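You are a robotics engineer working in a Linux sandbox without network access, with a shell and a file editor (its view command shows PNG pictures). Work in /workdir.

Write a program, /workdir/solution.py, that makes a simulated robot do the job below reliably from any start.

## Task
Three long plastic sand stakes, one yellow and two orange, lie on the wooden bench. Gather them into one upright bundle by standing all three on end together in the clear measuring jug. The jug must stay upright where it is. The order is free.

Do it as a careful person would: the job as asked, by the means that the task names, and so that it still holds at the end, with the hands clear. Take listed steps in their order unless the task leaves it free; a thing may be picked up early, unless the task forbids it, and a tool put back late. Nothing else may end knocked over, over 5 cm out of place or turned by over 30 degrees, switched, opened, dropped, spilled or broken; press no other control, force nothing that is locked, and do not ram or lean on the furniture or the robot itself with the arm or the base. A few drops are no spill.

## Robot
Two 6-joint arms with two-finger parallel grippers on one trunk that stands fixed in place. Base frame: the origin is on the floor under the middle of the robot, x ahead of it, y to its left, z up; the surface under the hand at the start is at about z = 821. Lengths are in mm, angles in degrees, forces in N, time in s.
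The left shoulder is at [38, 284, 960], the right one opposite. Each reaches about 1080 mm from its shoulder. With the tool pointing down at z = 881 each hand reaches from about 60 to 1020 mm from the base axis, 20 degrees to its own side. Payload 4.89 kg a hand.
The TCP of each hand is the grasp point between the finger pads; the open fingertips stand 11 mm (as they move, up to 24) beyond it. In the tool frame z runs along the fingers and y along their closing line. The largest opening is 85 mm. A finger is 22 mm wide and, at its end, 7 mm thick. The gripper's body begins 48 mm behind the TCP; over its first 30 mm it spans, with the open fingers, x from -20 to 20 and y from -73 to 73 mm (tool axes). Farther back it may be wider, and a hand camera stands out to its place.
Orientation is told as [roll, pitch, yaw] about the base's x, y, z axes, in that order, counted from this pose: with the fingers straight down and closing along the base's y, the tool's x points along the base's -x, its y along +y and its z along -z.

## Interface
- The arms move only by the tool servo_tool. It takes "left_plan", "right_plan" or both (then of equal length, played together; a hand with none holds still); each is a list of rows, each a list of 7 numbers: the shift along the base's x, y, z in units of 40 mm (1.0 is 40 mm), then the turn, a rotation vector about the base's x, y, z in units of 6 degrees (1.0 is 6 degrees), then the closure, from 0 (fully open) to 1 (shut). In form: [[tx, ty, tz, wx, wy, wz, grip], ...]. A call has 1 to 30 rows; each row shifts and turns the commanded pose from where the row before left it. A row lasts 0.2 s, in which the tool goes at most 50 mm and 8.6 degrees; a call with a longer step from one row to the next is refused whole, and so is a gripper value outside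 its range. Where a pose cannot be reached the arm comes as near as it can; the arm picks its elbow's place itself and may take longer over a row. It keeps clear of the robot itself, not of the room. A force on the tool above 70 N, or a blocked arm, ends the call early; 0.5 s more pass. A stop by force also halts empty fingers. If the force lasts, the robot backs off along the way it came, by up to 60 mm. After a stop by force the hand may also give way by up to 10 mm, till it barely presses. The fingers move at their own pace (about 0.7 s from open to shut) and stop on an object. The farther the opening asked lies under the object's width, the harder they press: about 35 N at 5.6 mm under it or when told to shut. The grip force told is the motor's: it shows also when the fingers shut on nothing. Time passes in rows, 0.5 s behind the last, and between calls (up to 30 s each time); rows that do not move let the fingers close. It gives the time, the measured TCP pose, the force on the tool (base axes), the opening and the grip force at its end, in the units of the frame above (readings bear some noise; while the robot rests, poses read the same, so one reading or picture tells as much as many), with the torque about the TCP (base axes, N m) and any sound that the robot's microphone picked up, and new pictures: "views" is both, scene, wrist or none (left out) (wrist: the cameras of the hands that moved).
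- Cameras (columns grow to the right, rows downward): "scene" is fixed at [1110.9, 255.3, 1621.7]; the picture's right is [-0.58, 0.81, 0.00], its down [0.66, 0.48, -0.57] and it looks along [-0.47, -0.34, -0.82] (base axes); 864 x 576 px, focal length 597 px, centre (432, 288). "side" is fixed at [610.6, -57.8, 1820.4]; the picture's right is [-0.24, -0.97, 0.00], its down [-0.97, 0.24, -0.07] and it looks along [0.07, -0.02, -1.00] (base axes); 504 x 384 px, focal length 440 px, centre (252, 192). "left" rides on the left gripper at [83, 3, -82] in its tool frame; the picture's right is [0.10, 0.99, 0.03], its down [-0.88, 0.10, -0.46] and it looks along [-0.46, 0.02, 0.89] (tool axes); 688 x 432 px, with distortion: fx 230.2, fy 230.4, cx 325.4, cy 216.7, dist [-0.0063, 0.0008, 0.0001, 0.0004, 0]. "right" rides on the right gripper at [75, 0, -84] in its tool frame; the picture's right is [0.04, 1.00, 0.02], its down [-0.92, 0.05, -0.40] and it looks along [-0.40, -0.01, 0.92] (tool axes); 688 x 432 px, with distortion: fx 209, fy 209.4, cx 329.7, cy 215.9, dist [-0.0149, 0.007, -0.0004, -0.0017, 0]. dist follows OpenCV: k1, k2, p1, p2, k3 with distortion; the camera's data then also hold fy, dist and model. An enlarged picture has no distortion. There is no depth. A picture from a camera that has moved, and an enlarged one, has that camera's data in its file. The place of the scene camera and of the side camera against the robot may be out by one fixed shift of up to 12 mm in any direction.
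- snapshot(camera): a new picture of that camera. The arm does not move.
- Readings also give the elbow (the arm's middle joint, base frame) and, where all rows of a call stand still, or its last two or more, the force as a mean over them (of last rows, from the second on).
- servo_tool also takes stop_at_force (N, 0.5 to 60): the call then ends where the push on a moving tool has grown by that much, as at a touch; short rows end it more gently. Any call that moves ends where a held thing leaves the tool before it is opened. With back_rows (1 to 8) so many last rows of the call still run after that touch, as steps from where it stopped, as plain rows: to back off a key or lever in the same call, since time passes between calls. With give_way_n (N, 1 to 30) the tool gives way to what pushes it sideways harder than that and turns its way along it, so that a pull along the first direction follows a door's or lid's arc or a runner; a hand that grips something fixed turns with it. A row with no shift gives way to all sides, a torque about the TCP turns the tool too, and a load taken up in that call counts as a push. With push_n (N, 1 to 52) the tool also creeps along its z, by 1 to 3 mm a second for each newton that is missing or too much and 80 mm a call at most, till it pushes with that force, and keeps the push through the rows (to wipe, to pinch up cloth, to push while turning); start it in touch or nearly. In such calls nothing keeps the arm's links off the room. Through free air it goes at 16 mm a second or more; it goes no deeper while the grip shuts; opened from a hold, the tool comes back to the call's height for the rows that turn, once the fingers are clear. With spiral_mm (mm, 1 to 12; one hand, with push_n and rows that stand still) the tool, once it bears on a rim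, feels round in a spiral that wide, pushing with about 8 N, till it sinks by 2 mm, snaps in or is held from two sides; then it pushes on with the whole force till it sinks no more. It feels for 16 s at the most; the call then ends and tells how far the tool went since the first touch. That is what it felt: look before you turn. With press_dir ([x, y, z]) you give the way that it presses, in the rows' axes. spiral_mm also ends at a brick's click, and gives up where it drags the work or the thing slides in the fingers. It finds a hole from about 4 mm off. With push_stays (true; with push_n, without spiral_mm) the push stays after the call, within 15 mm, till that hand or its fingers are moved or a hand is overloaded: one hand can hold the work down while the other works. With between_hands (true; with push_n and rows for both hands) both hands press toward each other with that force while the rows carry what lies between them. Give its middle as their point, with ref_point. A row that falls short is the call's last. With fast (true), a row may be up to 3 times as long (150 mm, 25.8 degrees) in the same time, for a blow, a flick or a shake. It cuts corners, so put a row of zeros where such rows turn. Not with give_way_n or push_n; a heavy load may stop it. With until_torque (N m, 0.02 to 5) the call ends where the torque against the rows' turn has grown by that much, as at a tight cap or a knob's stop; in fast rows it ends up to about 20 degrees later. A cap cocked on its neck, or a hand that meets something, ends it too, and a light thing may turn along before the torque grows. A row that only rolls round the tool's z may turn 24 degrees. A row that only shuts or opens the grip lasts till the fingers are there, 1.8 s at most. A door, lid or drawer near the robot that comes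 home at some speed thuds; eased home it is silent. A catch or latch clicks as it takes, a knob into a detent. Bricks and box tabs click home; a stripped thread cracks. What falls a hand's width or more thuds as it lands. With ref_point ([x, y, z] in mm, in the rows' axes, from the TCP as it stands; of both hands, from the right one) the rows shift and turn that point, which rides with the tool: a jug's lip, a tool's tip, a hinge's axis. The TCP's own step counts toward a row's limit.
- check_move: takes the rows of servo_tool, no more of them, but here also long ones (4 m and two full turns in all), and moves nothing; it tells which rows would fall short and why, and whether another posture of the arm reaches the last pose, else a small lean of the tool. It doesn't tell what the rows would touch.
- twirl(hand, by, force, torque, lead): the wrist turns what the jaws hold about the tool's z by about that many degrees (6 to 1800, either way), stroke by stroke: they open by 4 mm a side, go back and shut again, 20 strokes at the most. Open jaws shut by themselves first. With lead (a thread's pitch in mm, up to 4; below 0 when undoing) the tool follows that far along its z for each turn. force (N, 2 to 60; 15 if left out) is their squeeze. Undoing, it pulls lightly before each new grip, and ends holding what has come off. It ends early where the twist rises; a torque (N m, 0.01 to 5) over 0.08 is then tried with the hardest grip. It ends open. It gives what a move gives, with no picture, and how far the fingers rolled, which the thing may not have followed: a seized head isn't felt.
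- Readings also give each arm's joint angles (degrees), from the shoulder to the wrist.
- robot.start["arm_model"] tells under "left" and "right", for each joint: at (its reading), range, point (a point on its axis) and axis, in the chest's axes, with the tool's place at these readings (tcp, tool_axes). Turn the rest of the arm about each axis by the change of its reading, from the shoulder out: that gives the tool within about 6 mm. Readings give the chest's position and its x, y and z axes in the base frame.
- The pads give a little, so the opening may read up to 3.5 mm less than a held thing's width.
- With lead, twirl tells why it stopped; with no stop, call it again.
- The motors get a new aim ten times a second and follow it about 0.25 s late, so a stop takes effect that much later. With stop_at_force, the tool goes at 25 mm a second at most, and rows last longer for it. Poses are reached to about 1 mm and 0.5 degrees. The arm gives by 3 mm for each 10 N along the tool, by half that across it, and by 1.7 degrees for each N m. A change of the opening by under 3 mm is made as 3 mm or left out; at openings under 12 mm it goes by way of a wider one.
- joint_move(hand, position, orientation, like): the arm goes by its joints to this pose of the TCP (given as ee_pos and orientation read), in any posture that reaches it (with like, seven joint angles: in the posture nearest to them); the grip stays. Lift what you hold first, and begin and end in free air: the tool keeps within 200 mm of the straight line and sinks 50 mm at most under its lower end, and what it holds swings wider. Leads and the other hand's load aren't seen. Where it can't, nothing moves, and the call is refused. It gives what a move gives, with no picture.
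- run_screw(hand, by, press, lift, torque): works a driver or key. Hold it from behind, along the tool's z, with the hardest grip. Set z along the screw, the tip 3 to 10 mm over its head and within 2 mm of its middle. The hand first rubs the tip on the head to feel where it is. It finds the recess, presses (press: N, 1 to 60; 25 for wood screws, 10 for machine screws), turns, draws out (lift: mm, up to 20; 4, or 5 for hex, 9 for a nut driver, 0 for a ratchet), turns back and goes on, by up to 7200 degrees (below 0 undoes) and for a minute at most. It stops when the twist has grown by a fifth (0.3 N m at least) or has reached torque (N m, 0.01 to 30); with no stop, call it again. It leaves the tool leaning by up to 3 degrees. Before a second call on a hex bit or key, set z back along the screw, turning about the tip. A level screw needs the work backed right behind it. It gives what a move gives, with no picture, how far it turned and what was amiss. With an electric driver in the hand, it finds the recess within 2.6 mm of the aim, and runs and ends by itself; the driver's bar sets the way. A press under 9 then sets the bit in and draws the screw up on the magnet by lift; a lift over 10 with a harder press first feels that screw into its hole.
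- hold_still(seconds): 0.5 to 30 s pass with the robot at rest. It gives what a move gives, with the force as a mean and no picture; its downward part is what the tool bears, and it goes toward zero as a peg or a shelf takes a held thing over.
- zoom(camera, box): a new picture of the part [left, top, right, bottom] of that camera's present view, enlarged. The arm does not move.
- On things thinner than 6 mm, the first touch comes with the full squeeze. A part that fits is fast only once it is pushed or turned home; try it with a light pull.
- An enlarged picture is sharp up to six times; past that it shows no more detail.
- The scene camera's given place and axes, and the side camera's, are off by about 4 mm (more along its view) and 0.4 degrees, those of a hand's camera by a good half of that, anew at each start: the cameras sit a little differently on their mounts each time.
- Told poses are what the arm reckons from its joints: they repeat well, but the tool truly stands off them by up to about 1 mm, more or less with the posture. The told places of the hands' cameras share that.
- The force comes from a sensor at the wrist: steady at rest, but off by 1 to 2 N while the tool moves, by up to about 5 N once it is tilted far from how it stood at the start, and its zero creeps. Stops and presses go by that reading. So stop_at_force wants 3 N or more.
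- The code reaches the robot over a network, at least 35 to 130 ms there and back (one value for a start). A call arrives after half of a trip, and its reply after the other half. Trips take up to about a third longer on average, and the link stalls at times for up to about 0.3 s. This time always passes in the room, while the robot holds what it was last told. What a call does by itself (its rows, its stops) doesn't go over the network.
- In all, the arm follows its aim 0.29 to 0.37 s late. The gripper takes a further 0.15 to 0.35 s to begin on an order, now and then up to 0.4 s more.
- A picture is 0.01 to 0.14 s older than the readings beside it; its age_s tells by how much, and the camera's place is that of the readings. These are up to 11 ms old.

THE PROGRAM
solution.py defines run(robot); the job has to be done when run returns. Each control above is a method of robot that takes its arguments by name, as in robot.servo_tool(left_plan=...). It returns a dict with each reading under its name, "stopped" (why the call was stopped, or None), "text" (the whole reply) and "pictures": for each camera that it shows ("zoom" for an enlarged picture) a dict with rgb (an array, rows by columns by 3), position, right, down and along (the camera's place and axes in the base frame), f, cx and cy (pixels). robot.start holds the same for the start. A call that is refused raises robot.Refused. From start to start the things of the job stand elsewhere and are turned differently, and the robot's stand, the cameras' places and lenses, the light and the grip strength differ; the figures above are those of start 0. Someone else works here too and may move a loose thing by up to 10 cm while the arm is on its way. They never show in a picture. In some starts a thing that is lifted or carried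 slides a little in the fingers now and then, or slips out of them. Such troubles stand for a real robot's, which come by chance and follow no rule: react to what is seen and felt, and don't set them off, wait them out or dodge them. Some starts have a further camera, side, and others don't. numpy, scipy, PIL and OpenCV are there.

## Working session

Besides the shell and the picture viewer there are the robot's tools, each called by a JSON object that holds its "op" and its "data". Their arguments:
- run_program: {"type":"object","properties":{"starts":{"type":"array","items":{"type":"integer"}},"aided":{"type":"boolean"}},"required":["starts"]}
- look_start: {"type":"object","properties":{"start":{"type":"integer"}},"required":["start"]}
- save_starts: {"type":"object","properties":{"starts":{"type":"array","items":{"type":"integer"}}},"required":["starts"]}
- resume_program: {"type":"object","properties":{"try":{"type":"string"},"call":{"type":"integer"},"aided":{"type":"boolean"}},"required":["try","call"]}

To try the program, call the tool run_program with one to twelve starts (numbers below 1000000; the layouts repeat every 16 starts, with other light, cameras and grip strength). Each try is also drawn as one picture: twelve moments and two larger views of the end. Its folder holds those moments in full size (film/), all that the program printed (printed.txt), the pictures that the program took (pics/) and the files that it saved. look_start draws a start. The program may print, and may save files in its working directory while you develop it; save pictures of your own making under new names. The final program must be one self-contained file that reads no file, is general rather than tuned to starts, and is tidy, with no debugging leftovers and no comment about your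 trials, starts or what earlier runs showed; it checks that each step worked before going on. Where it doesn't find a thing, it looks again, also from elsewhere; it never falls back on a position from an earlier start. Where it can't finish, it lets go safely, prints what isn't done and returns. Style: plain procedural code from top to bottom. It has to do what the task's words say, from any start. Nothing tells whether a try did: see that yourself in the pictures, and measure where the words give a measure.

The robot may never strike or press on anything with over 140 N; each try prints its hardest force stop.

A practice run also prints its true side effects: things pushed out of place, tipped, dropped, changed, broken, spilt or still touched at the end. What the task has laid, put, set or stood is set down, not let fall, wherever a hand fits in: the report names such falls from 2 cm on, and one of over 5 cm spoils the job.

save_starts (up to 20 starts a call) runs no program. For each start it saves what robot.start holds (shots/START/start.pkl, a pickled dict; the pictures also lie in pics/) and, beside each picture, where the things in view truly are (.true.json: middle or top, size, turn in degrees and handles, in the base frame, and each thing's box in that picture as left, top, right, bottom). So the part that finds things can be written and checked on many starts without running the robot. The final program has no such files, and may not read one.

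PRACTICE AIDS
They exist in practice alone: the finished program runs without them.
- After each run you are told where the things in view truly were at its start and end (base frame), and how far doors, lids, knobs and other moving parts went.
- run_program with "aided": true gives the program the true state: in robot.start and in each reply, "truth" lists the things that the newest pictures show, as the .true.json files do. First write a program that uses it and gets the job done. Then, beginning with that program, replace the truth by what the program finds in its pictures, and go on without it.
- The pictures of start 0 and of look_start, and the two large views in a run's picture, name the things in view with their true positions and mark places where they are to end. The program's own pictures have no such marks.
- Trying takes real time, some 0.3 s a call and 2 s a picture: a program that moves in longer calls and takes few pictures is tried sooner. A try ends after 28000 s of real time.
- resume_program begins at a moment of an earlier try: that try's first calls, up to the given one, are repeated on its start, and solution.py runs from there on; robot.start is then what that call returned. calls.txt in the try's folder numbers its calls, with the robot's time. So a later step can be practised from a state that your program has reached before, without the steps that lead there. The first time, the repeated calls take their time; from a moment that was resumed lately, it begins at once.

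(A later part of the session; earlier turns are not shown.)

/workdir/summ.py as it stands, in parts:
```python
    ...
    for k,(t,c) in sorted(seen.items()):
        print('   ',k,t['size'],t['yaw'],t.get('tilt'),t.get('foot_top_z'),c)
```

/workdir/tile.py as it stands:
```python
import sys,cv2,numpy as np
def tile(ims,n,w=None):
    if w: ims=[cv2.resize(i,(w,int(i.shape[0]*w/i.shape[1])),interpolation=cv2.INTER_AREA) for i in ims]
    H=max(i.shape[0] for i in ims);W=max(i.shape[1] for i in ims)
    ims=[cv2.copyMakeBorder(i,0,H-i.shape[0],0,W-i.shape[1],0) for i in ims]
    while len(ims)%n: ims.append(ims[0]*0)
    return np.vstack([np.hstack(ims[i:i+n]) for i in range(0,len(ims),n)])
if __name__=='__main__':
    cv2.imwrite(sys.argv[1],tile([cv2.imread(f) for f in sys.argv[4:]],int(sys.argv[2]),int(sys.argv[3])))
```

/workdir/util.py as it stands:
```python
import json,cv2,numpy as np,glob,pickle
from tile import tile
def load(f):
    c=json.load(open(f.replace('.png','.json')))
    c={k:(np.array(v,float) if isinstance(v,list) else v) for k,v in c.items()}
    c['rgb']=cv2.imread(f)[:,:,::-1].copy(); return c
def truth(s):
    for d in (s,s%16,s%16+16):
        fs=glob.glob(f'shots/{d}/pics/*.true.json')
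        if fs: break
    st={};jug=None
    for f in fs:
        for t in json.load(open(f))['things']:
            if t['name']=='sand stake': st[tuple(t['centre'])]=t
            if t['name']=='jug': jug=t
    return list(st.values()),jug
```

{"op": "run_program", "data": {"starts": [0,1,2,3,4,5,6,7], "aided": true}}

```text
start 0: the program ran to its end; ended at 8 s after 5 calls; force stops 0; side effects: none; picture: runs/005_start0/film.png
truly, at the start (base frame, mm): sand stake middle [784.0, -345.0, 829.0], turned 126.0 degrees; jug top [893.0, -62.0, 826.0], turned -179.0 degrees; recycling stand middle [-1177.0, -562.0, 327.0], turned 174.0 degrees; sand stake middle [830.0, 138.0, 829.0], turned 45.0 degrees; sand stake middle [706.0, 171.0, 829.0], turned -100.0 degrees; clothes peg jaw middle [891.0, -340.0, 833.0], turned to -0.0 degrees (shut 0.0, open 13.0); clothes peg middle [891.0, -335.0, 827.0], turned 90.0 degrees; clothes peg jaw middle [925.0, -351.0, 833.0], turned to -0.0 degrees (shut 0.0, open 13.0); clothes peg middle [923.0, -348.0, 827.0], turned 120.0 degrees; clothes peg jaw middle [938.0, -327.0, 833.0], turned to -0.0 degrees (shut 0.0, open 13.0); clothes peg middle [941.0, -331.0, 827.0], turned -61.0 degrees; rechargeable cell middle [930.0, -450.0, 831.0], turned -96.0 degrees; peg tray middle [951.0, -351.0, 832.0], turned -96.0 degrees; rechargeable cell middle [927.0, -476.0, 831.0], turned -96.0 degrees; battery drawer middle [825.0, -272.0, 712.0], slid to 0.0 (shut 0.0, open 335.0); rechargeable cell middle [924.0, -501.0, 831.0], turned -96.0 degrees
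truly, at the end (base frame, mm): sand stake middle [784.0, -345.0, 829.0], turned 126.0 degrees; jug top [893.0, -62.0, 826.0], turned -179.0 degrees; recycling stand middle [-1177.0, -562.0, 327.0], turned 174.0 degrees; sand stake middle [830.0, 138.0, 829.0], turned 45.0 degrees; sand stake middle [706.0, 171.0, 829.0], turned -100.0 degrees; yellow wind-up lantern light button middle [912.0, -619.0, 957.0], slid to -0.0 (shut 0.0, open 3.0); yellow wind-up lantern bail middle [943.0, -622.0, 944.0], turned to -0.0 degrees (shut 0.0, open 90.0); wind-up lantern crank middle [864.0, -613.0, 862.0], turned to -0.0 degrees (shut 0.0, open 360.0); clothes peg jaw middle [891.0, -340.0, 833.0], turned to -0.0 degrees (shut 0.0, open 13.0); measuring jug middle [877.0, -62.0, 889.0], turned -179.0 degrees; clothes peg middle [891.0, -335.0, 827.0], turned 90.0 degrees; rechargeable cell middle [930.0, -450.0, 831.0], turned -96.0 degrees; rechargeable cell middle [927.0, -476.0, 831.0], turned -96.0 degrees; rechargeable cell middle [924.0, -501.0, 831.0], turned -96.0 degrees; wind-up lantern middle [912.0, -619.0, 887.0], turned -96.0 degrees; clothes peg jaw middle [925.0, -351.0, 833.0], turned to -0.0 degrees (shut 0.0, open 13.0)
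truly, parts that move: clothes peg jaw turns from 0 (shut) to 13 (open) degrees: -0 at the start, -0 to -0 on the way, -0 at the end; clothes peg jaw turns from 0 (shut) to 13 (open) degrees: -0 at the start, -0 to -0 on the way, -0 at the end; clothes peg jaw turns from 0 (shut) to 13 (open) degrees: -0 at the start, -0 to -0 on the way, -0 at the end; battery drawer slides from 0 (shut) to 335 (open) mm: 0 at the start, 0 to 0 on the way, 0 at the end; yellow wind-up lantern light button slides from 0 (shut) to 3 (open) mm: -0 at the start, -0 to -0 on the way, -0 at the end; yellow wind-up lantern bail turns from 0 (shut) to 90 (open) degrees: -0 at the start, -0 to -0 on the way, -0 at the end; wind-up lantern crank turns from 0 (shut) to 360 (open) degrees: -0 at the start, -0 to -0 on the way, -0 at the end
['scene', 'right', 'left']

start 1: the program ran to its end; ended at 8 s after 5 calls; force stops 0; side effects: none; picture: runs/005_start1/film.png
truly, at the start (base frame, mm): sand stake middle [784.0, -425.0, 859.0], turned 148.0 degrees; jug top [742.0, -150.0, 855.0], turned 136.0 degrees; sand stake middle [775.0, 208.0, 859.0], turned -100.0 degrees; sand stake middle [685.0, 241.0, 859.0], turned -95.0 degrees; measuring jug middle [732.0, -140.0, 921.0], turned 136.0 degrees; clothes peg jaw middle [899.0, -262.0, 865.0], turned to -0.0 degrees (shut 0.0, open 13.0); clothes peg middle [898.0, -256.0, 858.0], turned 98.0 degrees; clothes peg jaw middle [936.0, -268.0, 865.0], turned to -0.0 degrees (shut 0.0, open 13.0); clothes peg middle [933.0, -264.0, 858.0], turned 129.0 degrees; clothes peg jaw middle [945.0, -240.0, 865.0], turned to -0.0 degrees (shut 0.0, open 13.0); rechargeable cell middle [955.0, -368.0, 862.0], turned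 -88.0 degrees; clothes peg middle [949.0, -244.0, 858.0], turned -53.0 degrees; soap bar middle [894.0, 285.0, 889.0], turned -177.0 degrees; yellow wind-up lantern light button middle [962.0, -544.0, 992.0], slid to -0.0 (shut 0.0, open 3.0); rechargeable cell middle [956.0, -395.0, 862.0], turned -88.0 degrees; wind-up lantern crank middle [912.0, -546.0, 893.0], turned to -0.0 degrees (shut 0.0, open 360.0)
truly, at the end (base frame, mm): sand stake middle [784.0, -425.0, 859.0], turned 148.0 degrees; jug top [742.0, -150.0, 855.0], turned 136.0 degrees; sand stake middle [775.0, 208.0, 859.0], turned -100.0 degrees; sand stake middle [685.0, 241.0, 859.0], turned -95.0 degrees; yellow wind-up lantern light button middle [962.0, -544.0, 992.0], slid to -0.0 (shut 0.0, open 3.0); yellow wind-up lantern bail middle [994.0, -543.0, 978.0], turned to -0.0 degrees (shut 0.0, open 90.0); wind-up lantern crank middle [912.0, -546.0, 893.0], turned to -0.0 degrees (shut 0.0, open 360.0); soap bar middle [894.0, 285.0, 889.0], turned -177.0 degrees; wind-up lantern middle [962.0, -544.0, 920.0], turned -88.0 degrees; laundry capsule middle [916.0, 208.0, 859.0], turned -108.0 degrees; red camp lantern light button middle [966.0, -660.0, 992.0], slid to -0.0 (shut 0.0, open 3.0); rechargeable cell middle [957.0, -421.0, 862.0], turned -88.0 degrees; measuring jug middle [732.0, -140.0, 921.0], turned 136.0 degrees; rechargeable cell middle [958.0, -450.0, 862.0], turned -88.0 degrees; rechargeable cell middle [956.0, -395.0, 862.0], turned -88.0 degrees; rechargeable cell middle [955.0, -368.0, 862.0], turned -88.0 degrees
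truly, parts that move: clothes peg jaw turns from 0 (shut) to 13 (open) degrees: -0 at the start, -0 to -0 on the way, -0 at the end; clothes peg jaw turns from 0 (shut) to 13 (open) degrees: -0 at the start, -0 to -0 on the way, -0 at the end; clothes peg jaw turns from 0 (shut) to 13 (open) degrees: -0 at the start, -0 to -0 on the way, -0 at the end; yellow wind-up lantern light button slides from 0 (shut) to 3 (open) mm: -0 at the start, -0 to -0 on the way, -0 at the end; wind-up lantern crank turns from 0 (shut) to 360 (open) degrees: -0 at the start, -0 to -0 on the way, -0 at the end; yellow wind-up lantern bail turns from 0 (shut) to 90 (open) degrees: -0 at the start, -0 to -0 on the way, -0 at the end; red camp lantern light button slides from 0 (shut) to 3 (open) mm: -0 at the start, -0 to -0 on the way, -0 at the end
refused -4 is not a number from 0 to 432
['scene', 'right', 'left']

start 2: the program ran to its end; ended at 8 s after 5 calls; force stops 0; side effects: none; picture: runs/005_start2/film.png
truly, at the start (base frame, mm): sand stake middle [719.0, -291.0, 831.0], turned -84.0 degrees; jug top [759.0, -59.0, 826.0], turned -2.0 degrees; sand stake middle [770.0, 311.0, 831.0], turned -99.0 degrees; sand stake middle [866.0, 370.0, 831.0], turned 100.0 degrees; measuring jug middle [773.0, -59.0, 891.0], turned -2.0 degrees; clothes peg jaw middle [975.0, -242.0, 835.0], turned to -0.0 degrees (shut 0.0, open 13.0); clothes peg middle [974.0, -238.0, 829.0], turned 98.0 degrees; battery drawer middle [899.0, -183.0, 712.0], slid to 0.0 (shut 0.0, open 340.0); clothes peg jaw middle [1011.0, -249.0, 835.0], turned to -0.0 degrees (shut 0.0, open 13.0); clothes peg middle [1008.0, -245.0, 829.0], turned 128.0 degrees
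truly, at the end (base frame, mm): sand stake middle [719.0, -291.0, 831.0], turned -84.0 degrees; jug top [759.0, -59.0, 826.0], turned -2.0 degrees; sand stake middle [770.0, 311.0, 831.0], turned -99.0 degrees; sand stake middle [866.0, 370.0, 831.0], turned 100.0 degrees; measuring jug middle [773.0, -59.0, 891.0], turned -2.0 degrees; yellow wind-up lantern light button middle [1036.0, -519.0, 961.0], slid to -0.0 (shut 0.0, open 3.0); wind-up lantern crank middle [987.0, -520.0, 864.0], turned to -0.0 degrees (shut 0.0, open 360.0); yellow wind-up lantern bail middle [1067.0, -518.0, 947.0], turned to -0.0 degrees (shut 0.0, open 90.0); wind-up lantern middle [1036.0, -519.0, 890.0], turned -88.0 degrees; laundry capsule middle [993.0, 216.0, 831.0], turned -108.0 degrees; soap bar middle [972.0, 291.0, 837.0], turned -83.0 degrees; rechargeable cell middle [1032.0, -427.0, 833.0], turned -88.0 degrees; rechargeable cell middle [1031.0, -399.0, 833.0], turned -88.0 degrees; rechargeable cell middle [1031.0, -374.0, 833.0], turned -88.0 degrees; cell tray middle [1032.0, -387.0, 829.0], turned -88.0 degrees; rechargeable cell middle [1029.0, -347.0, 833.0], turned -88.0 degrees
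truly, parts that move: clothes peg jaw turns from 0 (shut) to 13 (open) degrees: -0 at the start, -0 to -0 on the way, -0 at the end; battery drawer slides from 0 (shut) to 340 (open) mm: 0 at the start, 0 to 0 on the way, 0 at the end; clothes peg jaw turns from 0 (shut) to 13 (open) degrees: -0 at the start, -0 to -0 on the way, -0 at the end; clothes peg jaw turns from 0 (shut) to 13 (open) degrees: -0 at the start, -0 to -0 on the way, -0 at the end; yellow wind-up lantern light button slides from 0 (shut) to 3 (open) mm: -0 at the start, -0 to -0 on the way, -0 at the end; wind-up lantern crank turns from 0 (shut) to 360 (open) degrees: -0 at the start, -0 to -0 on the way, -0 at the end; yellow wind-up lantern bail turns from 0 (shut) to 90 (open) degrees: -0 at the start, -0 to -0 on the way, -0 at the end
['scene', 'right', 'left']

start 3: the program ran to its end; ended at 8 s after 5 calls; force stops 0; side effects: none; picture: runs/005_start3/film.png
truly, at the start (base frame, mm): sand stake middle [810.0, -280.0, 837.0], turned 118.0 degrees; jug top [823.0, 63.0, 833.0], turned -161.0 degrees; recycling stand middle [-1028.0, -808.0, 328.0], turned -174.0 degrees; sand stake middle [789.0, 262.0, 837.0], turned 133.0 degrees; sand stake middle [770.0, 558.0, 837.0], turned -112.0 degrees; measuring jug middle [810.0, 59.0, 898.0], turned -161.0 degrees
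truly, at the end (base frame, mm): sand stake middle [810.0, -280.0, 837.0], turned 118.0 degrees; jug top [823.0, 63.0, 833.0], turned -161.0 degrees; recycling stand middle [-1028.0, -808.0, 328.0], turned -174.0 degrees; sand stake middle [789.0, 262.0, 837.0], turned 133.0 degrees; sand stake middle [770.0, 558.0, 837.0], turned -112.0 degrees; measuring jug middle [810.0, 59.0, 898.0], turned -161.0 degrees; yellow wind-up lantern light button middle [1062.0, -426.0, 968.0], slid to -0.0 (shut 0.0, open 3.0); wind-up lantern crank middle [1012.0, -431.0, 871.0], turned to -0.0 degrees (shut 0.0, open 360.0); red camp lantern light button middle [1073.0, -539.0, 968.0], slid to -0.0 (shut 0.0, open 3.0); yellow wind-up lantern bail middle [1093.0, -423.0, 954.0], turned to -0.0 degrees (shut 0.0, open 90.0); wind-up lantern middle [1062.0, -426.0, 897.0], turned -84.0 degrees; laundry capsule middle [969.0, 306.0, 837.0], turned -104.0 degrees; soap bar middle [942.0, 380.0, 867.0], turned 10.0 degrees; red camp lantern bail middle [1103.0, -531.0, 954.0], turned to -0.0 degrees (shut 0.0, open 90.0); camp lantern middle [1073.0, -539.0, 897.0], turned -74.0 degrees; rechargeable cell middle [1051.0, -335.0, 840.0], turned -84.0 degrees
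truly, parts that move: clothes peg jaw turns from 0 (shut) to 13 (open) degrees: -0 at the start, -0 to -0 on the way, -0 at the end; clothes peg jaw turns from 0 (shut) to 13 (open) degrees: -0 at the start, -0 to -0 on the way, -0 at the end; clothes peg jaw turns from 0 (shut) to 13 (open) degrees: -0 at the start, -0 to -0 on the way, -0 at the end; yellow wind-up lantern light button slides from 0 (shut) to 3 (open) mm: -0 at the start, -0 to -0 on the way, -0 at the end; wind-up lantern crank turns from 0 (shut) to 360 (open) degrees: -0 at the start, -0 to -0 on the way, -0 at the end; red camp lantern light button slides from 0 (shut) to 3 (open) mm: -0 at the start, -0 to -0 on the way, -0 at the end; yellow wind-up lantern bail turns from 0 (shut) to 90 (open) degrees: -0 at the start, -0 to -0 on the way, -0 at the end; red camp lantern bail turns from 0 (shut) to 90 (open) degrees: -0 at the start, -0 to -0 on the way, -0 at the end
['scene', 'right', 'left']

start 4: the program ran to its end; ended at 8 s after 5 calls; force stops 0; side effects: none; picture: runs/005_start4/film.png
truly, at the start (base frame, mm): sand stake middle [661.0, -401.0, 844.0], turned -100.0 degrees; jug top [831.0, -205.0, 841.0], turned 169.0 degrees; recycling stand middle [-1227.0, -614.0, 336.0], turned 174.0 degrees; sand stake middle [747.0, -56.0, 844.0], turned -18.0 degrees; sand stake middle [734.0, 184.0, 844.0], turned -51.0 degrees
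truly, at the end (base frame, mm): sand stake middle [661.0, -401.0, 844.0], turned -100.0 degrees; jug top [831.0, -205.0, 841.0], turned 169.0 degrees; recycling stand middle [-1227.0, -614.0, 336.0], turned 174.0 degrees; sand stake middle [747.0, -56.0, 844.0], turned -18.0 degrees; sand stake middle [734.0, 184.0, 844.0], turned -51.0 degrees; yellow wind-up lantern light button middle [893.0, -682.0, 975.0], slid to -0.0 (shut 0.0, open 3.0); clothes peg jaw middle [873.0, -400.0, 849.0], turned to -0.0 degrees (shut 0.0, open 13.0); clothes peg middle [873.0, -395.0, 843.0], turned 90.0 degrees; clothes peg jaw middle [907.0, -411.0, 849.0], turned to -0.0 degrees (shut 0.0, open 13.0); measuring jug middle [816.0, -202.0, 905.0], turned 169.0 degrees; yellow wind-up lantern bail middle [924.0, -686.0, 961.0], turned to -0.0 degrees (shut 0.0, open 90.0); clothes peg middle [905.0, -407.0, 843.0], turned 120.0 degrees; soap bar middle [947.0, 129.0, 861.0], turned -91.0 degrees; clothes peg jaw middle [921.0, -386.0, 849.0], turned to -0.0 degrees (shut 0.0, open 13.0); rechargeable cell middle [911.0, -512.0, 847.0], turned -96.0 degrees; rechargeable cell middle [909.0, -538.0, 847.0], turned -96.0 degrees
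truly, parts that move: clothes peg jaw turns from 0 (shut) to 13 (open) degrees: -0 at the start, -0 to -0 on the way, -0 at the end; yellow wind-up lantern light button slides from 0 (shut) to 3 (open) mm: -0 at the start, -0 to -0 on the way, -0 at the end; clothes peg jaw turns from 0 (shut) to 13 (open) degrees: -0 at the start, -0 to -0 on the way, -0 at the end; clothes peg jaw turns from 0 (shut) to 13 (open) degrees: -0 at the start, -0 to -0 on the way, -0 at the end; yellow wind-up lantern bail turns from 0 (shut) to 90 (open) degrees: -0 at the start, -0 to -0 on the way, -0 at the end; clothes peg jaw turns from 0 (shut) to 13 (open) degrees: -0 at the start, -0 to -0 on the way, -0 at the end
refused 608 is not a number from 0 to 576
['scene', 'right', 'left']

start 5: the program ran to its end; ended at 8 s after 5 calls; force stops 0; side effects: none; picture: runs/005_start5/film.png
truly, at the start (base frame, mm): sand stake middle [784.0, -367.0, 903.0], turned 45.0 degrees; jug top [757.0, 14.0, 899.0], turned -21.0 degrees; recycling stand middle [-1258.0, -808.0, 352.0], turned -178.0 degrees; sand stake middle [766.0, 199.0, 903.0], turned 5.0 degrees; sand stake middle [746.0, 308.0, 903.0], turned 34.0 degrees; measuring jug middle [771.0, 9.0, 969.0], turned -21.0 degrees
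truly, at the end (base frame, mm): sand stake middle [784.0, -367.0, 903.0], turned 45.0 degrees; jug top [757.0, 14.0, 899.0], turned -21.0 degrees; recycling stand middle [-1258.0, -808.0, 352.0], turned -178.0 degrees; sand stake middle [766.0, 199.0, 903.0], turned 5.0 degrees; sand stake middle [746.0, 308.0, 903.0], turned 34.0 degrees; measuring jug middle [771.0, 9.0, 969.0], turned -21.0 degrees; yellow wind-up lantern light button middle [1027.0, -549.0, 1044.0], slid to -0.0 (shut 0.0, open 3.0); wind-up lantern crank middle [973.0, -550.0, 940.0], turned to -0.0 degrees (shut 0.0, open 360.0); yellow wind-up lantern bail middle [1061.0, -548.0, 1030.0], turned to -0.0 degrees (shut 0.0, open 90.0); wind-up lantern middle [1027.0, -549.0, 968.0], turned -88.0 degrees; laundry capsule middle [980.0, 249.0, 903.0], turned -108.0 degrees; rechargeable cell middle [1021.0, -419.0, 906.0], turned -88.0 degrees; rechargeable cell middle [1023.0, -449.0, 906.0], turned -88.0 degrees; red camp lantern light button middle [1031.0, -671.0, 1044.0], slid to -0.0 (shut 0.0, open 3.0); rechargeable cell middle [1021.0, -391.0, 906.0], turned -88.0 degrees; rechargeable cell middle [1020.0, -362.0, 906.0], turned -88.0 degrees
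truly, parts that move: clothes peg jaw turns from 0 (shut) to 13 (open) degrees: -0 at the start, -0 to -0 on the way, -0 at the end; clothes peg jaw turns from 0 (shut) to 13 (open) degrees: -0 at the start, -0 to -0 on the way, -0 at the end; clothes peg jaw turns from 0 (shut) to 13 (open) degrees: -0 at the start, -0 to -0 on the way, -0 at the end; yellow wind-up lantern light button slides from 0 (shut) to 3 (open) mm: -0 at the start, -0 to -0 on the way, -0 at the end; wind-up lantern crank turns from 0 (shut) to 360 (open) degrees: -0 at the start, -0 to -0 on the way, -0 at the end; yellow wind-up lantern bail turns from 0 (shut) to 90 (open) degrees: -0 at the start, -0 to -0 on the way, -0 at the end; red camp lantern light button slides from 0 (shut) to 3 (open) mm: -0 at the start, -0 to -0 on the way, -0 at the end
refused -6 is not a number from 0 to 432
refused -18 is not a number from 0 to 432
['scene', 'right', 'left']

start 6: the program ran to its end; ended at 8 s after 5 calls; force stops 0; side effects: none; picture: runs/005_start6/film.png
truly, at the start (base frame, mm): sand stake middle [729.0, -7.0, 824.0], turned 75.0 degrees; jug top [888.0, 16.0, 821.0], turned 155.0 degrees; recycling stand middle [-1101.0, -692.0, 320.0], turned -179.0 degrees; sand stake middle [783.0, 221.0, 824.0], turned -19.0 degrees; sand stake middle [704.0, 382.0, 824.0], turned 81.0 degrees; measuring jug middle [875.0, 22.0, 885.0], turned 155.0 degrees
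truly, at the end (base frame, mm): sand stake middle [729.0, -7.0, 824.0], turned 75.0 degrees; jug top [888.0, 16.0, 821.0], turned 155.0 degrees; sand stake middle [783.0, 221.0, 824.0], turned -19.0 degrees; sand stake middle [704.0, 382.0, 824.0], turned 81.0 degrees; measuring jug middle [875.0, 22.0, 885.0], turned 155.0 degrees; yellow wind-up lantern light button middle [994.0, -492.0, 954.0], slid to -0.0 (shut 0.0, open 3.0); wind-up lantern crank middle [946.0, -493.0, 858.0], turned to -0.0 degrees (shut 0.0, open 360.0); yellow wind-up lantern bail middle [1025.0, -492.0, 940.0], turned to -0.0 degrees (shut 0.0, open 90.0); wind-up lantern middle [994.0, -492.0, 883.0], turned -89.0 degrees; red camp lantern bail middle [1027.0, -599.0, 940.0], turned to -0.0 degrees (shut 0.0, open 90.0); laundry capsule middle [965.0, 238.0, 824.0], turned -109.0 degrees; camp lantern middle [996.0, -605.0, 883.0], turned -79.0 degrees; rechargeable cell middle [992.0, -401.0, 827.0], turned -89.0 degrees; rechargeable cell middle [992.0, -373.0, 827.0], turned -89.0 degrees; rechargeable cell middle [992.0, -348.0, 827.0], turned -89.0 degrees; soap bar middle [945.0, 313.0, 830.0], turned -84.0 degrees
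truly, parts that move: clothes peg jaw turns from 0 (shut) to 13 (open) degrees: -0 at the start, -0 to -0 on the way, -0 at the end; clothes peg jaw turns from 0 (shut) to 13 (open) degrees: -0 at the start, -0 to -0 on the way, -0 at the end; clothes peg jaw turns from 0 (shut) to 13 (open) degrees: -0 at the start, -0 to -0 on the way, -0 at the end; yellow wind-up lantern light button slides from 0 (shut) to 3 (open) mm: -0 at the start, -0 to -0 on the way, -0 at the end; wind-up lantern crank turns from 0 (shut) to 360 (open) degrees: -0 at the start, -0 to -0 on the way, -0 at the end; yellow wind-up lantern bail turns from 0 (shut) to 90 (open) degrees: -0 at the start, -0 to -0 on the way, -0 at the end; red camp lantern bail turns from 0 (shut) to 90 (open) degrees: -0 at the start, -0 to -0 on the way, -0 at the end
refused 615 is not a number from 0 to 576
['scene', 'right', 'left']

start 7: the program ran to its end; ended at 8 s after 5 calls; force stops 0; side effects: none; picture: runs/005_start7/film.png
truly, at the start (base frame, mm): sand stake middle [720.0, -340.0, 960.0], turned 68.0 degrees; jug top [769.0, 25.0, 955.0], turned -83.0 degrees; sand stake middle [799.0, 206.0, 960.0], turned 4.0 degrees; sand stake middle [803.0, 381.0, 960.0], turned -40.0 degrees; measuring jug middle [771.0, 10.0, 1029.0], turned -83.0 degrees
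truly, at the end (base frame, mm): sand stake middle [720.0, -340.0, 960.0], turned 68.0 degrees; jug top [769.0, 25.0, 955.0], turned -83.0 degrees; sand stake middle [799.0, 206.0, 960.0], turned 4.0 degrees; sand stake middle [803.0, 381.0, 960.0], turned -40.0 degrees; measuring jug middle [771.0, 10.0, 1029.0], turned -83.0 degrees; yellow wind-up lantern light button middle [1029.0, -605.0, 1108.0], slid to -0.0 (shut 0.0, open 3.0); wind-up lantern crank middle [973.0, -605.0, 998.0], turned to -0.0 degrees (shut 0.0, open 360.0); clothes peg jaw middle [966.0, -290.0, 966.0], turned to -0.0 degrees (shut 0.0, open 13.0); soap bar middle [973.0, 315.0, 994.0], turned 8.0 degrees; yellow wind-up lantern bail middle [1064.0, -604.0, 1092.0], turned to -0.0 degrees (shut 0.0, open 90.0); clothes peg middle [965.0, -284.0, 958.0], turned 97.0 degrees; laundry capsule middle [995.0, 230.0, 960.0], turned -109.0 degrees; wind-up lantern middle [1029.0, -605.0, 1027.0], turned -89.0 degrees; rechargeable cell middle [1026.0, -440.0, 963.0], turned -89.0 degrees; rechargeable cell middle [1025.0, -410.0, 963.0], turned -89.0 degrees; rechargeable cell middle [1026.0, -469.0, 963.0], turned -89.0 degrees
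truly, parts that move: clothes peg jaw turns from 0 (shut) to 13 (open) degrees: -0 at the start, -0 to -0 on the way, -0 at the end; clothes peg jaw turns from 0 (shut) to 13 (open) degrees: -0 at the start, -0 to -0 on the way, -0 at the end; clothes peg jaw turns from 0 (shut) to 13 (open) degrees: -0 at the start, -0 to -0 on the way, -0 at the end; yellow wind-up lantern light button slides from 0 (shut) to 3 (open) mm: -0 at the start, -0 to -0 on the way, -0 at the end; wind-up lantern crank turns from 0 (shut) to 360 (open) degrees: -0 at the start, -0 to -0 on the way, -0 at the end; clothes peg jaw turns from 0 (shut) to 13 (open) degrees: -0 at the start, -0 to -0 on the way, -0 at the end; yellow wind-up lantern bail turns from 0 (shut) to 90 (open) degrees: -0 at the start, -0 to -0 on the way, -0 at the end
refused -82 is not a number from 0 to 432
['scene', 'right', 'left']
```

```bash
cd /workdir
ls runs/005_start0/pics | grep png; python3 tile.py v/a.png 4 500 $(for s in 0 2 4 6 7; do ls runs/005_start$s/pics/*{left,right}.png | grep -v 000_; done)
```

```text
000_left.png
000_right.png
000_scene.png
000_side.png
001_left.png
001_right.png
001_scene.png
002_zoom.png
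003_left.png
003_right.png
003_scene.png
004_zoom.png
005_zoom.png
```

View /workdir/v/a.png

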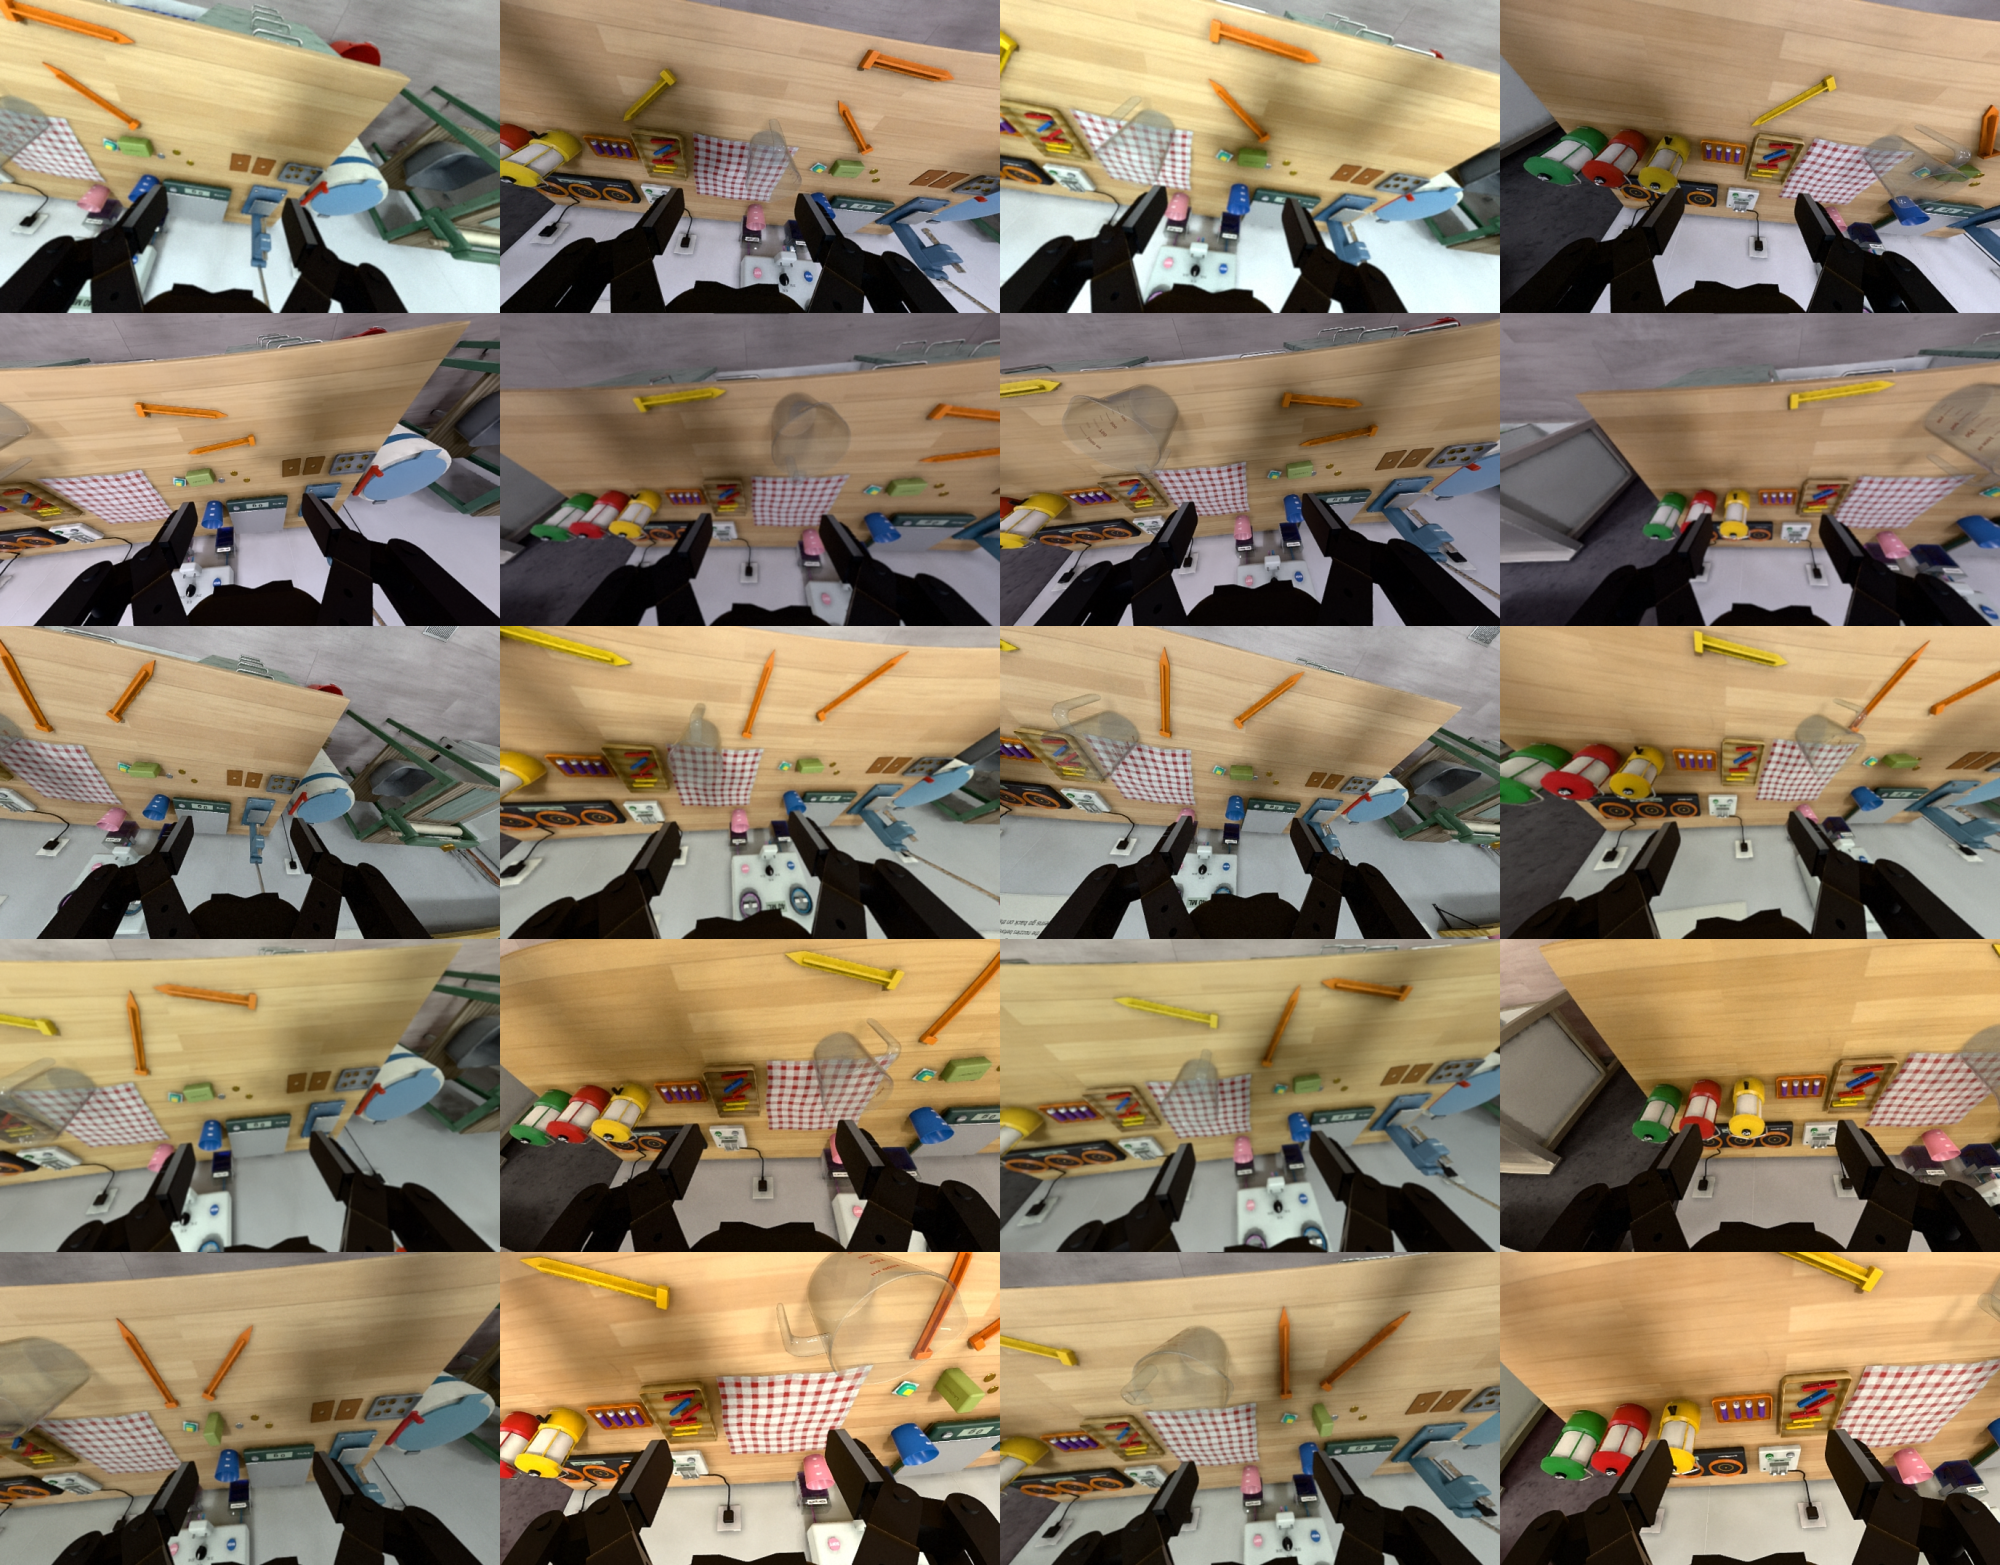

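```bash
cd /workdir; cat >> util.py <<'E'
def project(view, points):
    d = np.asarray(points, float) - view["position"]
    depth = np.maximum(d @ view["along"], 1.0)
    x, y = d @ view["right"] / depth, d @ view["down"] / depth
    if view.get("dist") is not None:
        k1, k2, p1, p2, k3 = view["dist"]
        r2 = np.minimum(x * x + y * y, 4.0)
        gain = 1 + r2 * (k1 + r2 * (k2 + r2 * k3))
        x, y = x * gain + 2 * p1 * x * y + p2 * (r2 + 2 * x * x), y * gain + 2 * p2 * x * y + p1 * (r2 + 2 * y * y)
    return np.stack([view["cx"] + view["f"] * x, view["cy"] + view.get("fy", view["f"]) * y], -1)
E
python3 - <<'E'
from util import *
import re
im=np.full((700,1500,3),255,'uint8')
def P(a,b,k): return int(k*750+200+a*400),int(600-b*250)
for k in (0,1):
    for a in np.arange(-.4,1.3,.2): cv2.line(im,P(a,-.4,k),P(a,2.4,k),(220,220,220)); cv2.putText(im,'%.1f'%a,P(a,-.35,k),0,.4,(0,0,0))
    for b in np.arange(-.4,2.4,.2): cv2.line(im,P(-.4,b,k),P(1.3,b,k),(220,220,220)); cv2.putText(im,'%.1f'%b,P(-.48,b,k),0,.4,(0,0,0))
fs=[f for f in glob.glob('runs/005_start*/pics/00[1-3]_*.png') if 'zoom' not in f and 'scene' not in f]+glob.glob('shots/*/pics/*scene.png')
rng=np.random.default_rng(0)
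for f in fs:
    s=int(re.search(r'(\d+)/pics',f).group(1)); st,jug=truth(s); c=load(f); z=st[0]['foot_top_z'][0]
    L=np.log(cv2.GaussianBlur(c['rgb'].astype('f'),(0,0),.7)+12); ch=np.stack([L[...,0]-L[...,1],L[...,1]-L[...,2]],-1)
    def samp(Q):
        u=np.round(project(c,Q)).astype(int); ok=(u[:,0]>=0)&(u[:,1]>=0)&(u[:,0]<ch.shape[1])&(u[:,1]<ch.shape[0]); return ch[u[ok,1],u[ok,0]]
    w=samp(np.c_[rng.uniform(720,850,300),rng.uniform(-450,500,300),np.full(300,z)]); m=np.median(w,0); k=int('scene' in f)
    for a,b in w[:60]-m: cv2.circle(im,P(a,b,k),1,(90,90,90),-1)
    st.sort(key=lambda t:t['centre'][1])
    for i,t in enumerate(st):
        d=np.array([np.cos(np.radians(t['yaw'])),np.sin(np.radians(t['yaw'])),0]); n=np.array([-d[1],d[0],0])
        best=max((samp(np.array(t['centre'])+np.linspace(-60,80,14)[:,None]*d+o*n)-m for o in (range(-20,21,4) if k else [0])),key=lambda v:np.abs(v).sum())
        for a,b in best: cv2.circle(im,P(a,b,k),1,(0,170,170) if i==0 else (0,80,255),-1)
cv2.imwrite('v/a.png',im)
print(set(json.load(open(f)).get('model') for f in glob.glob('shots/*/pics/*t.json')))
E
```

```text
{'radial'}
```

View /workdir/v/a.png

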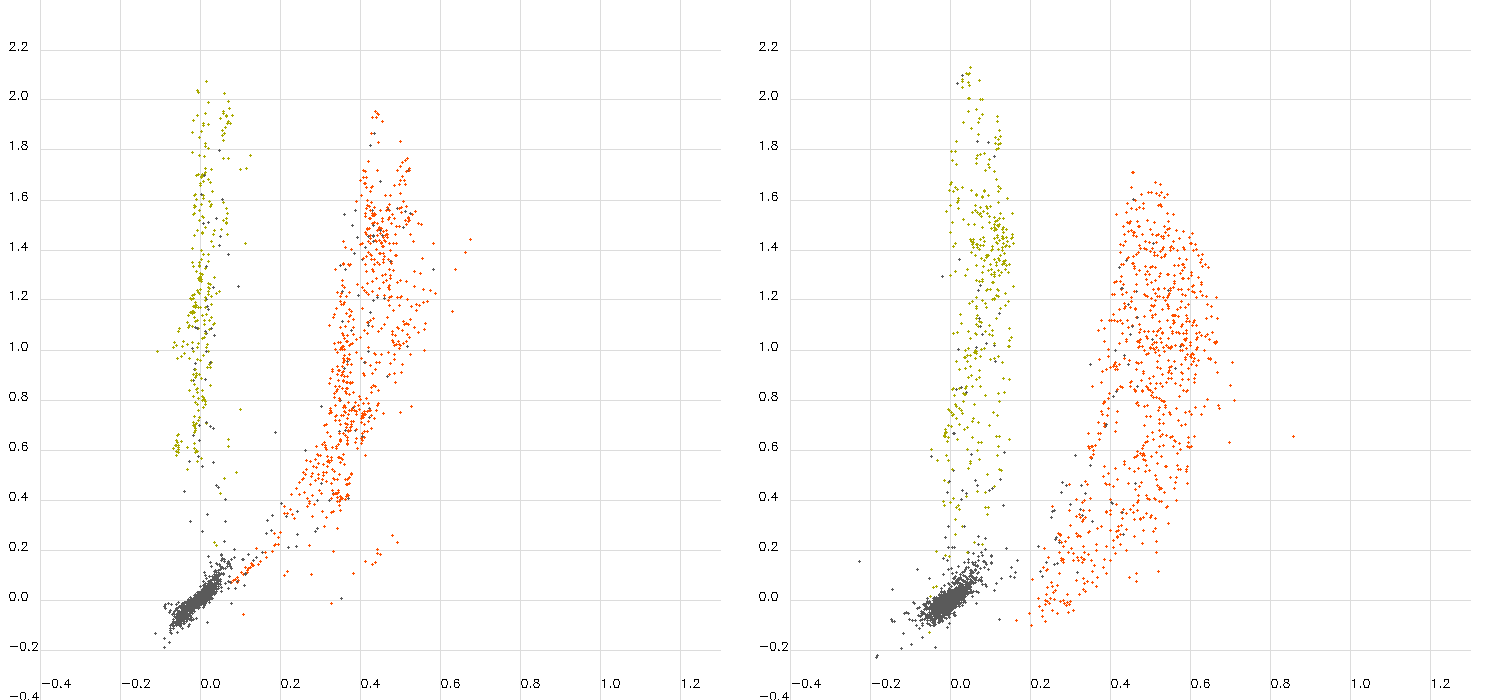

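```bash
cd /workdir; python3 - <<'E'
from util import *
import re
rng=np.random.default_rng(0)
out=[]
for f in [f for f in glob.glob('runs/005_start*/pics/00[1-3]_*.png') if 'zoom' not in f]+glob.glob('shots/*/pics/*.png'):
    s=int(re.search(r'(\d+)/pics',f).group(1)); st,jug=truth(s); c=load(f); z=st[0]['foot_top_z'][0]
    L=np.log(cv2.GaussianBlur(c['rgb'].astype('f'),(0,0),1.5)+12); ch=np.stack([L[...,0]-L[...,1],L[...,1]-L[...,2],L[...,0]],-1)
    u=np.round(project(c,np.c_[rng.uniform(720,850,2000),rng.uniform(-450,500,2000),np.full(2000,z)])).astype(int); ok=(u[:,0]>=0)&(u[:,1]>=0)&(u[:,0]<ch.shape[1])&(u[:,1]<ch.shape[0]); w=ch[u[ok,1],u[ok,0]]
    w=w[w[:,2]>4.4]; m=np.median(w,0); w=w-m; w=w[(abs(w[:,0]+w[:,1])<.2)]
    out.append([*m,np.polyfit(w[:,2],w[:,0]+w[:,1],1)[0]])
print(np.percentile(out,[0,5,50,95,100],axis=0).round(2))
ims=[]
for f in ['0/pics/002_zoom','0/pics/004_zoom','0/pics/005_zoom','4/pics/002_zoom','6/pics/004_zoom','2/pics/001_right','6/pics/003_scene','3/pics/003_left']:
    c=load('runs/005_start'+f+'.png')
    L=np.log(cv2.GaussianBlur(c['rgb'].astype('f'),(0,0),1.5)+12); a=L[...,0]-L[...,1]; b=L[...,1]-L[...,2]
    m=(a>.08)&(a<.4)&(b>.2)&(b<.6)&(L[...,0]>4.4)
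    t=a+b+.4*L[...,0]; t-=np.median(t[m])
    ims+=[c['rgb'][:,:,::-1],cv2.cvtColor(np.clip(150+t*400,0,255).astype('uint8'),cv2.COLOR_GRAY2BGR)]
cv2.imwrite('v/a.png',tile(ims,4,480))
E
```

```text
[[ 0.02  0.11  5.01 -0.69]
 [ 0.1   0.16  5.12 -0.49]
 [ 0.18  0.28  5.33 -0.21]
 [ 0.27  0.38  5.54  0.13]
 [ 0.45  0.5   5.58  0.38]]
```

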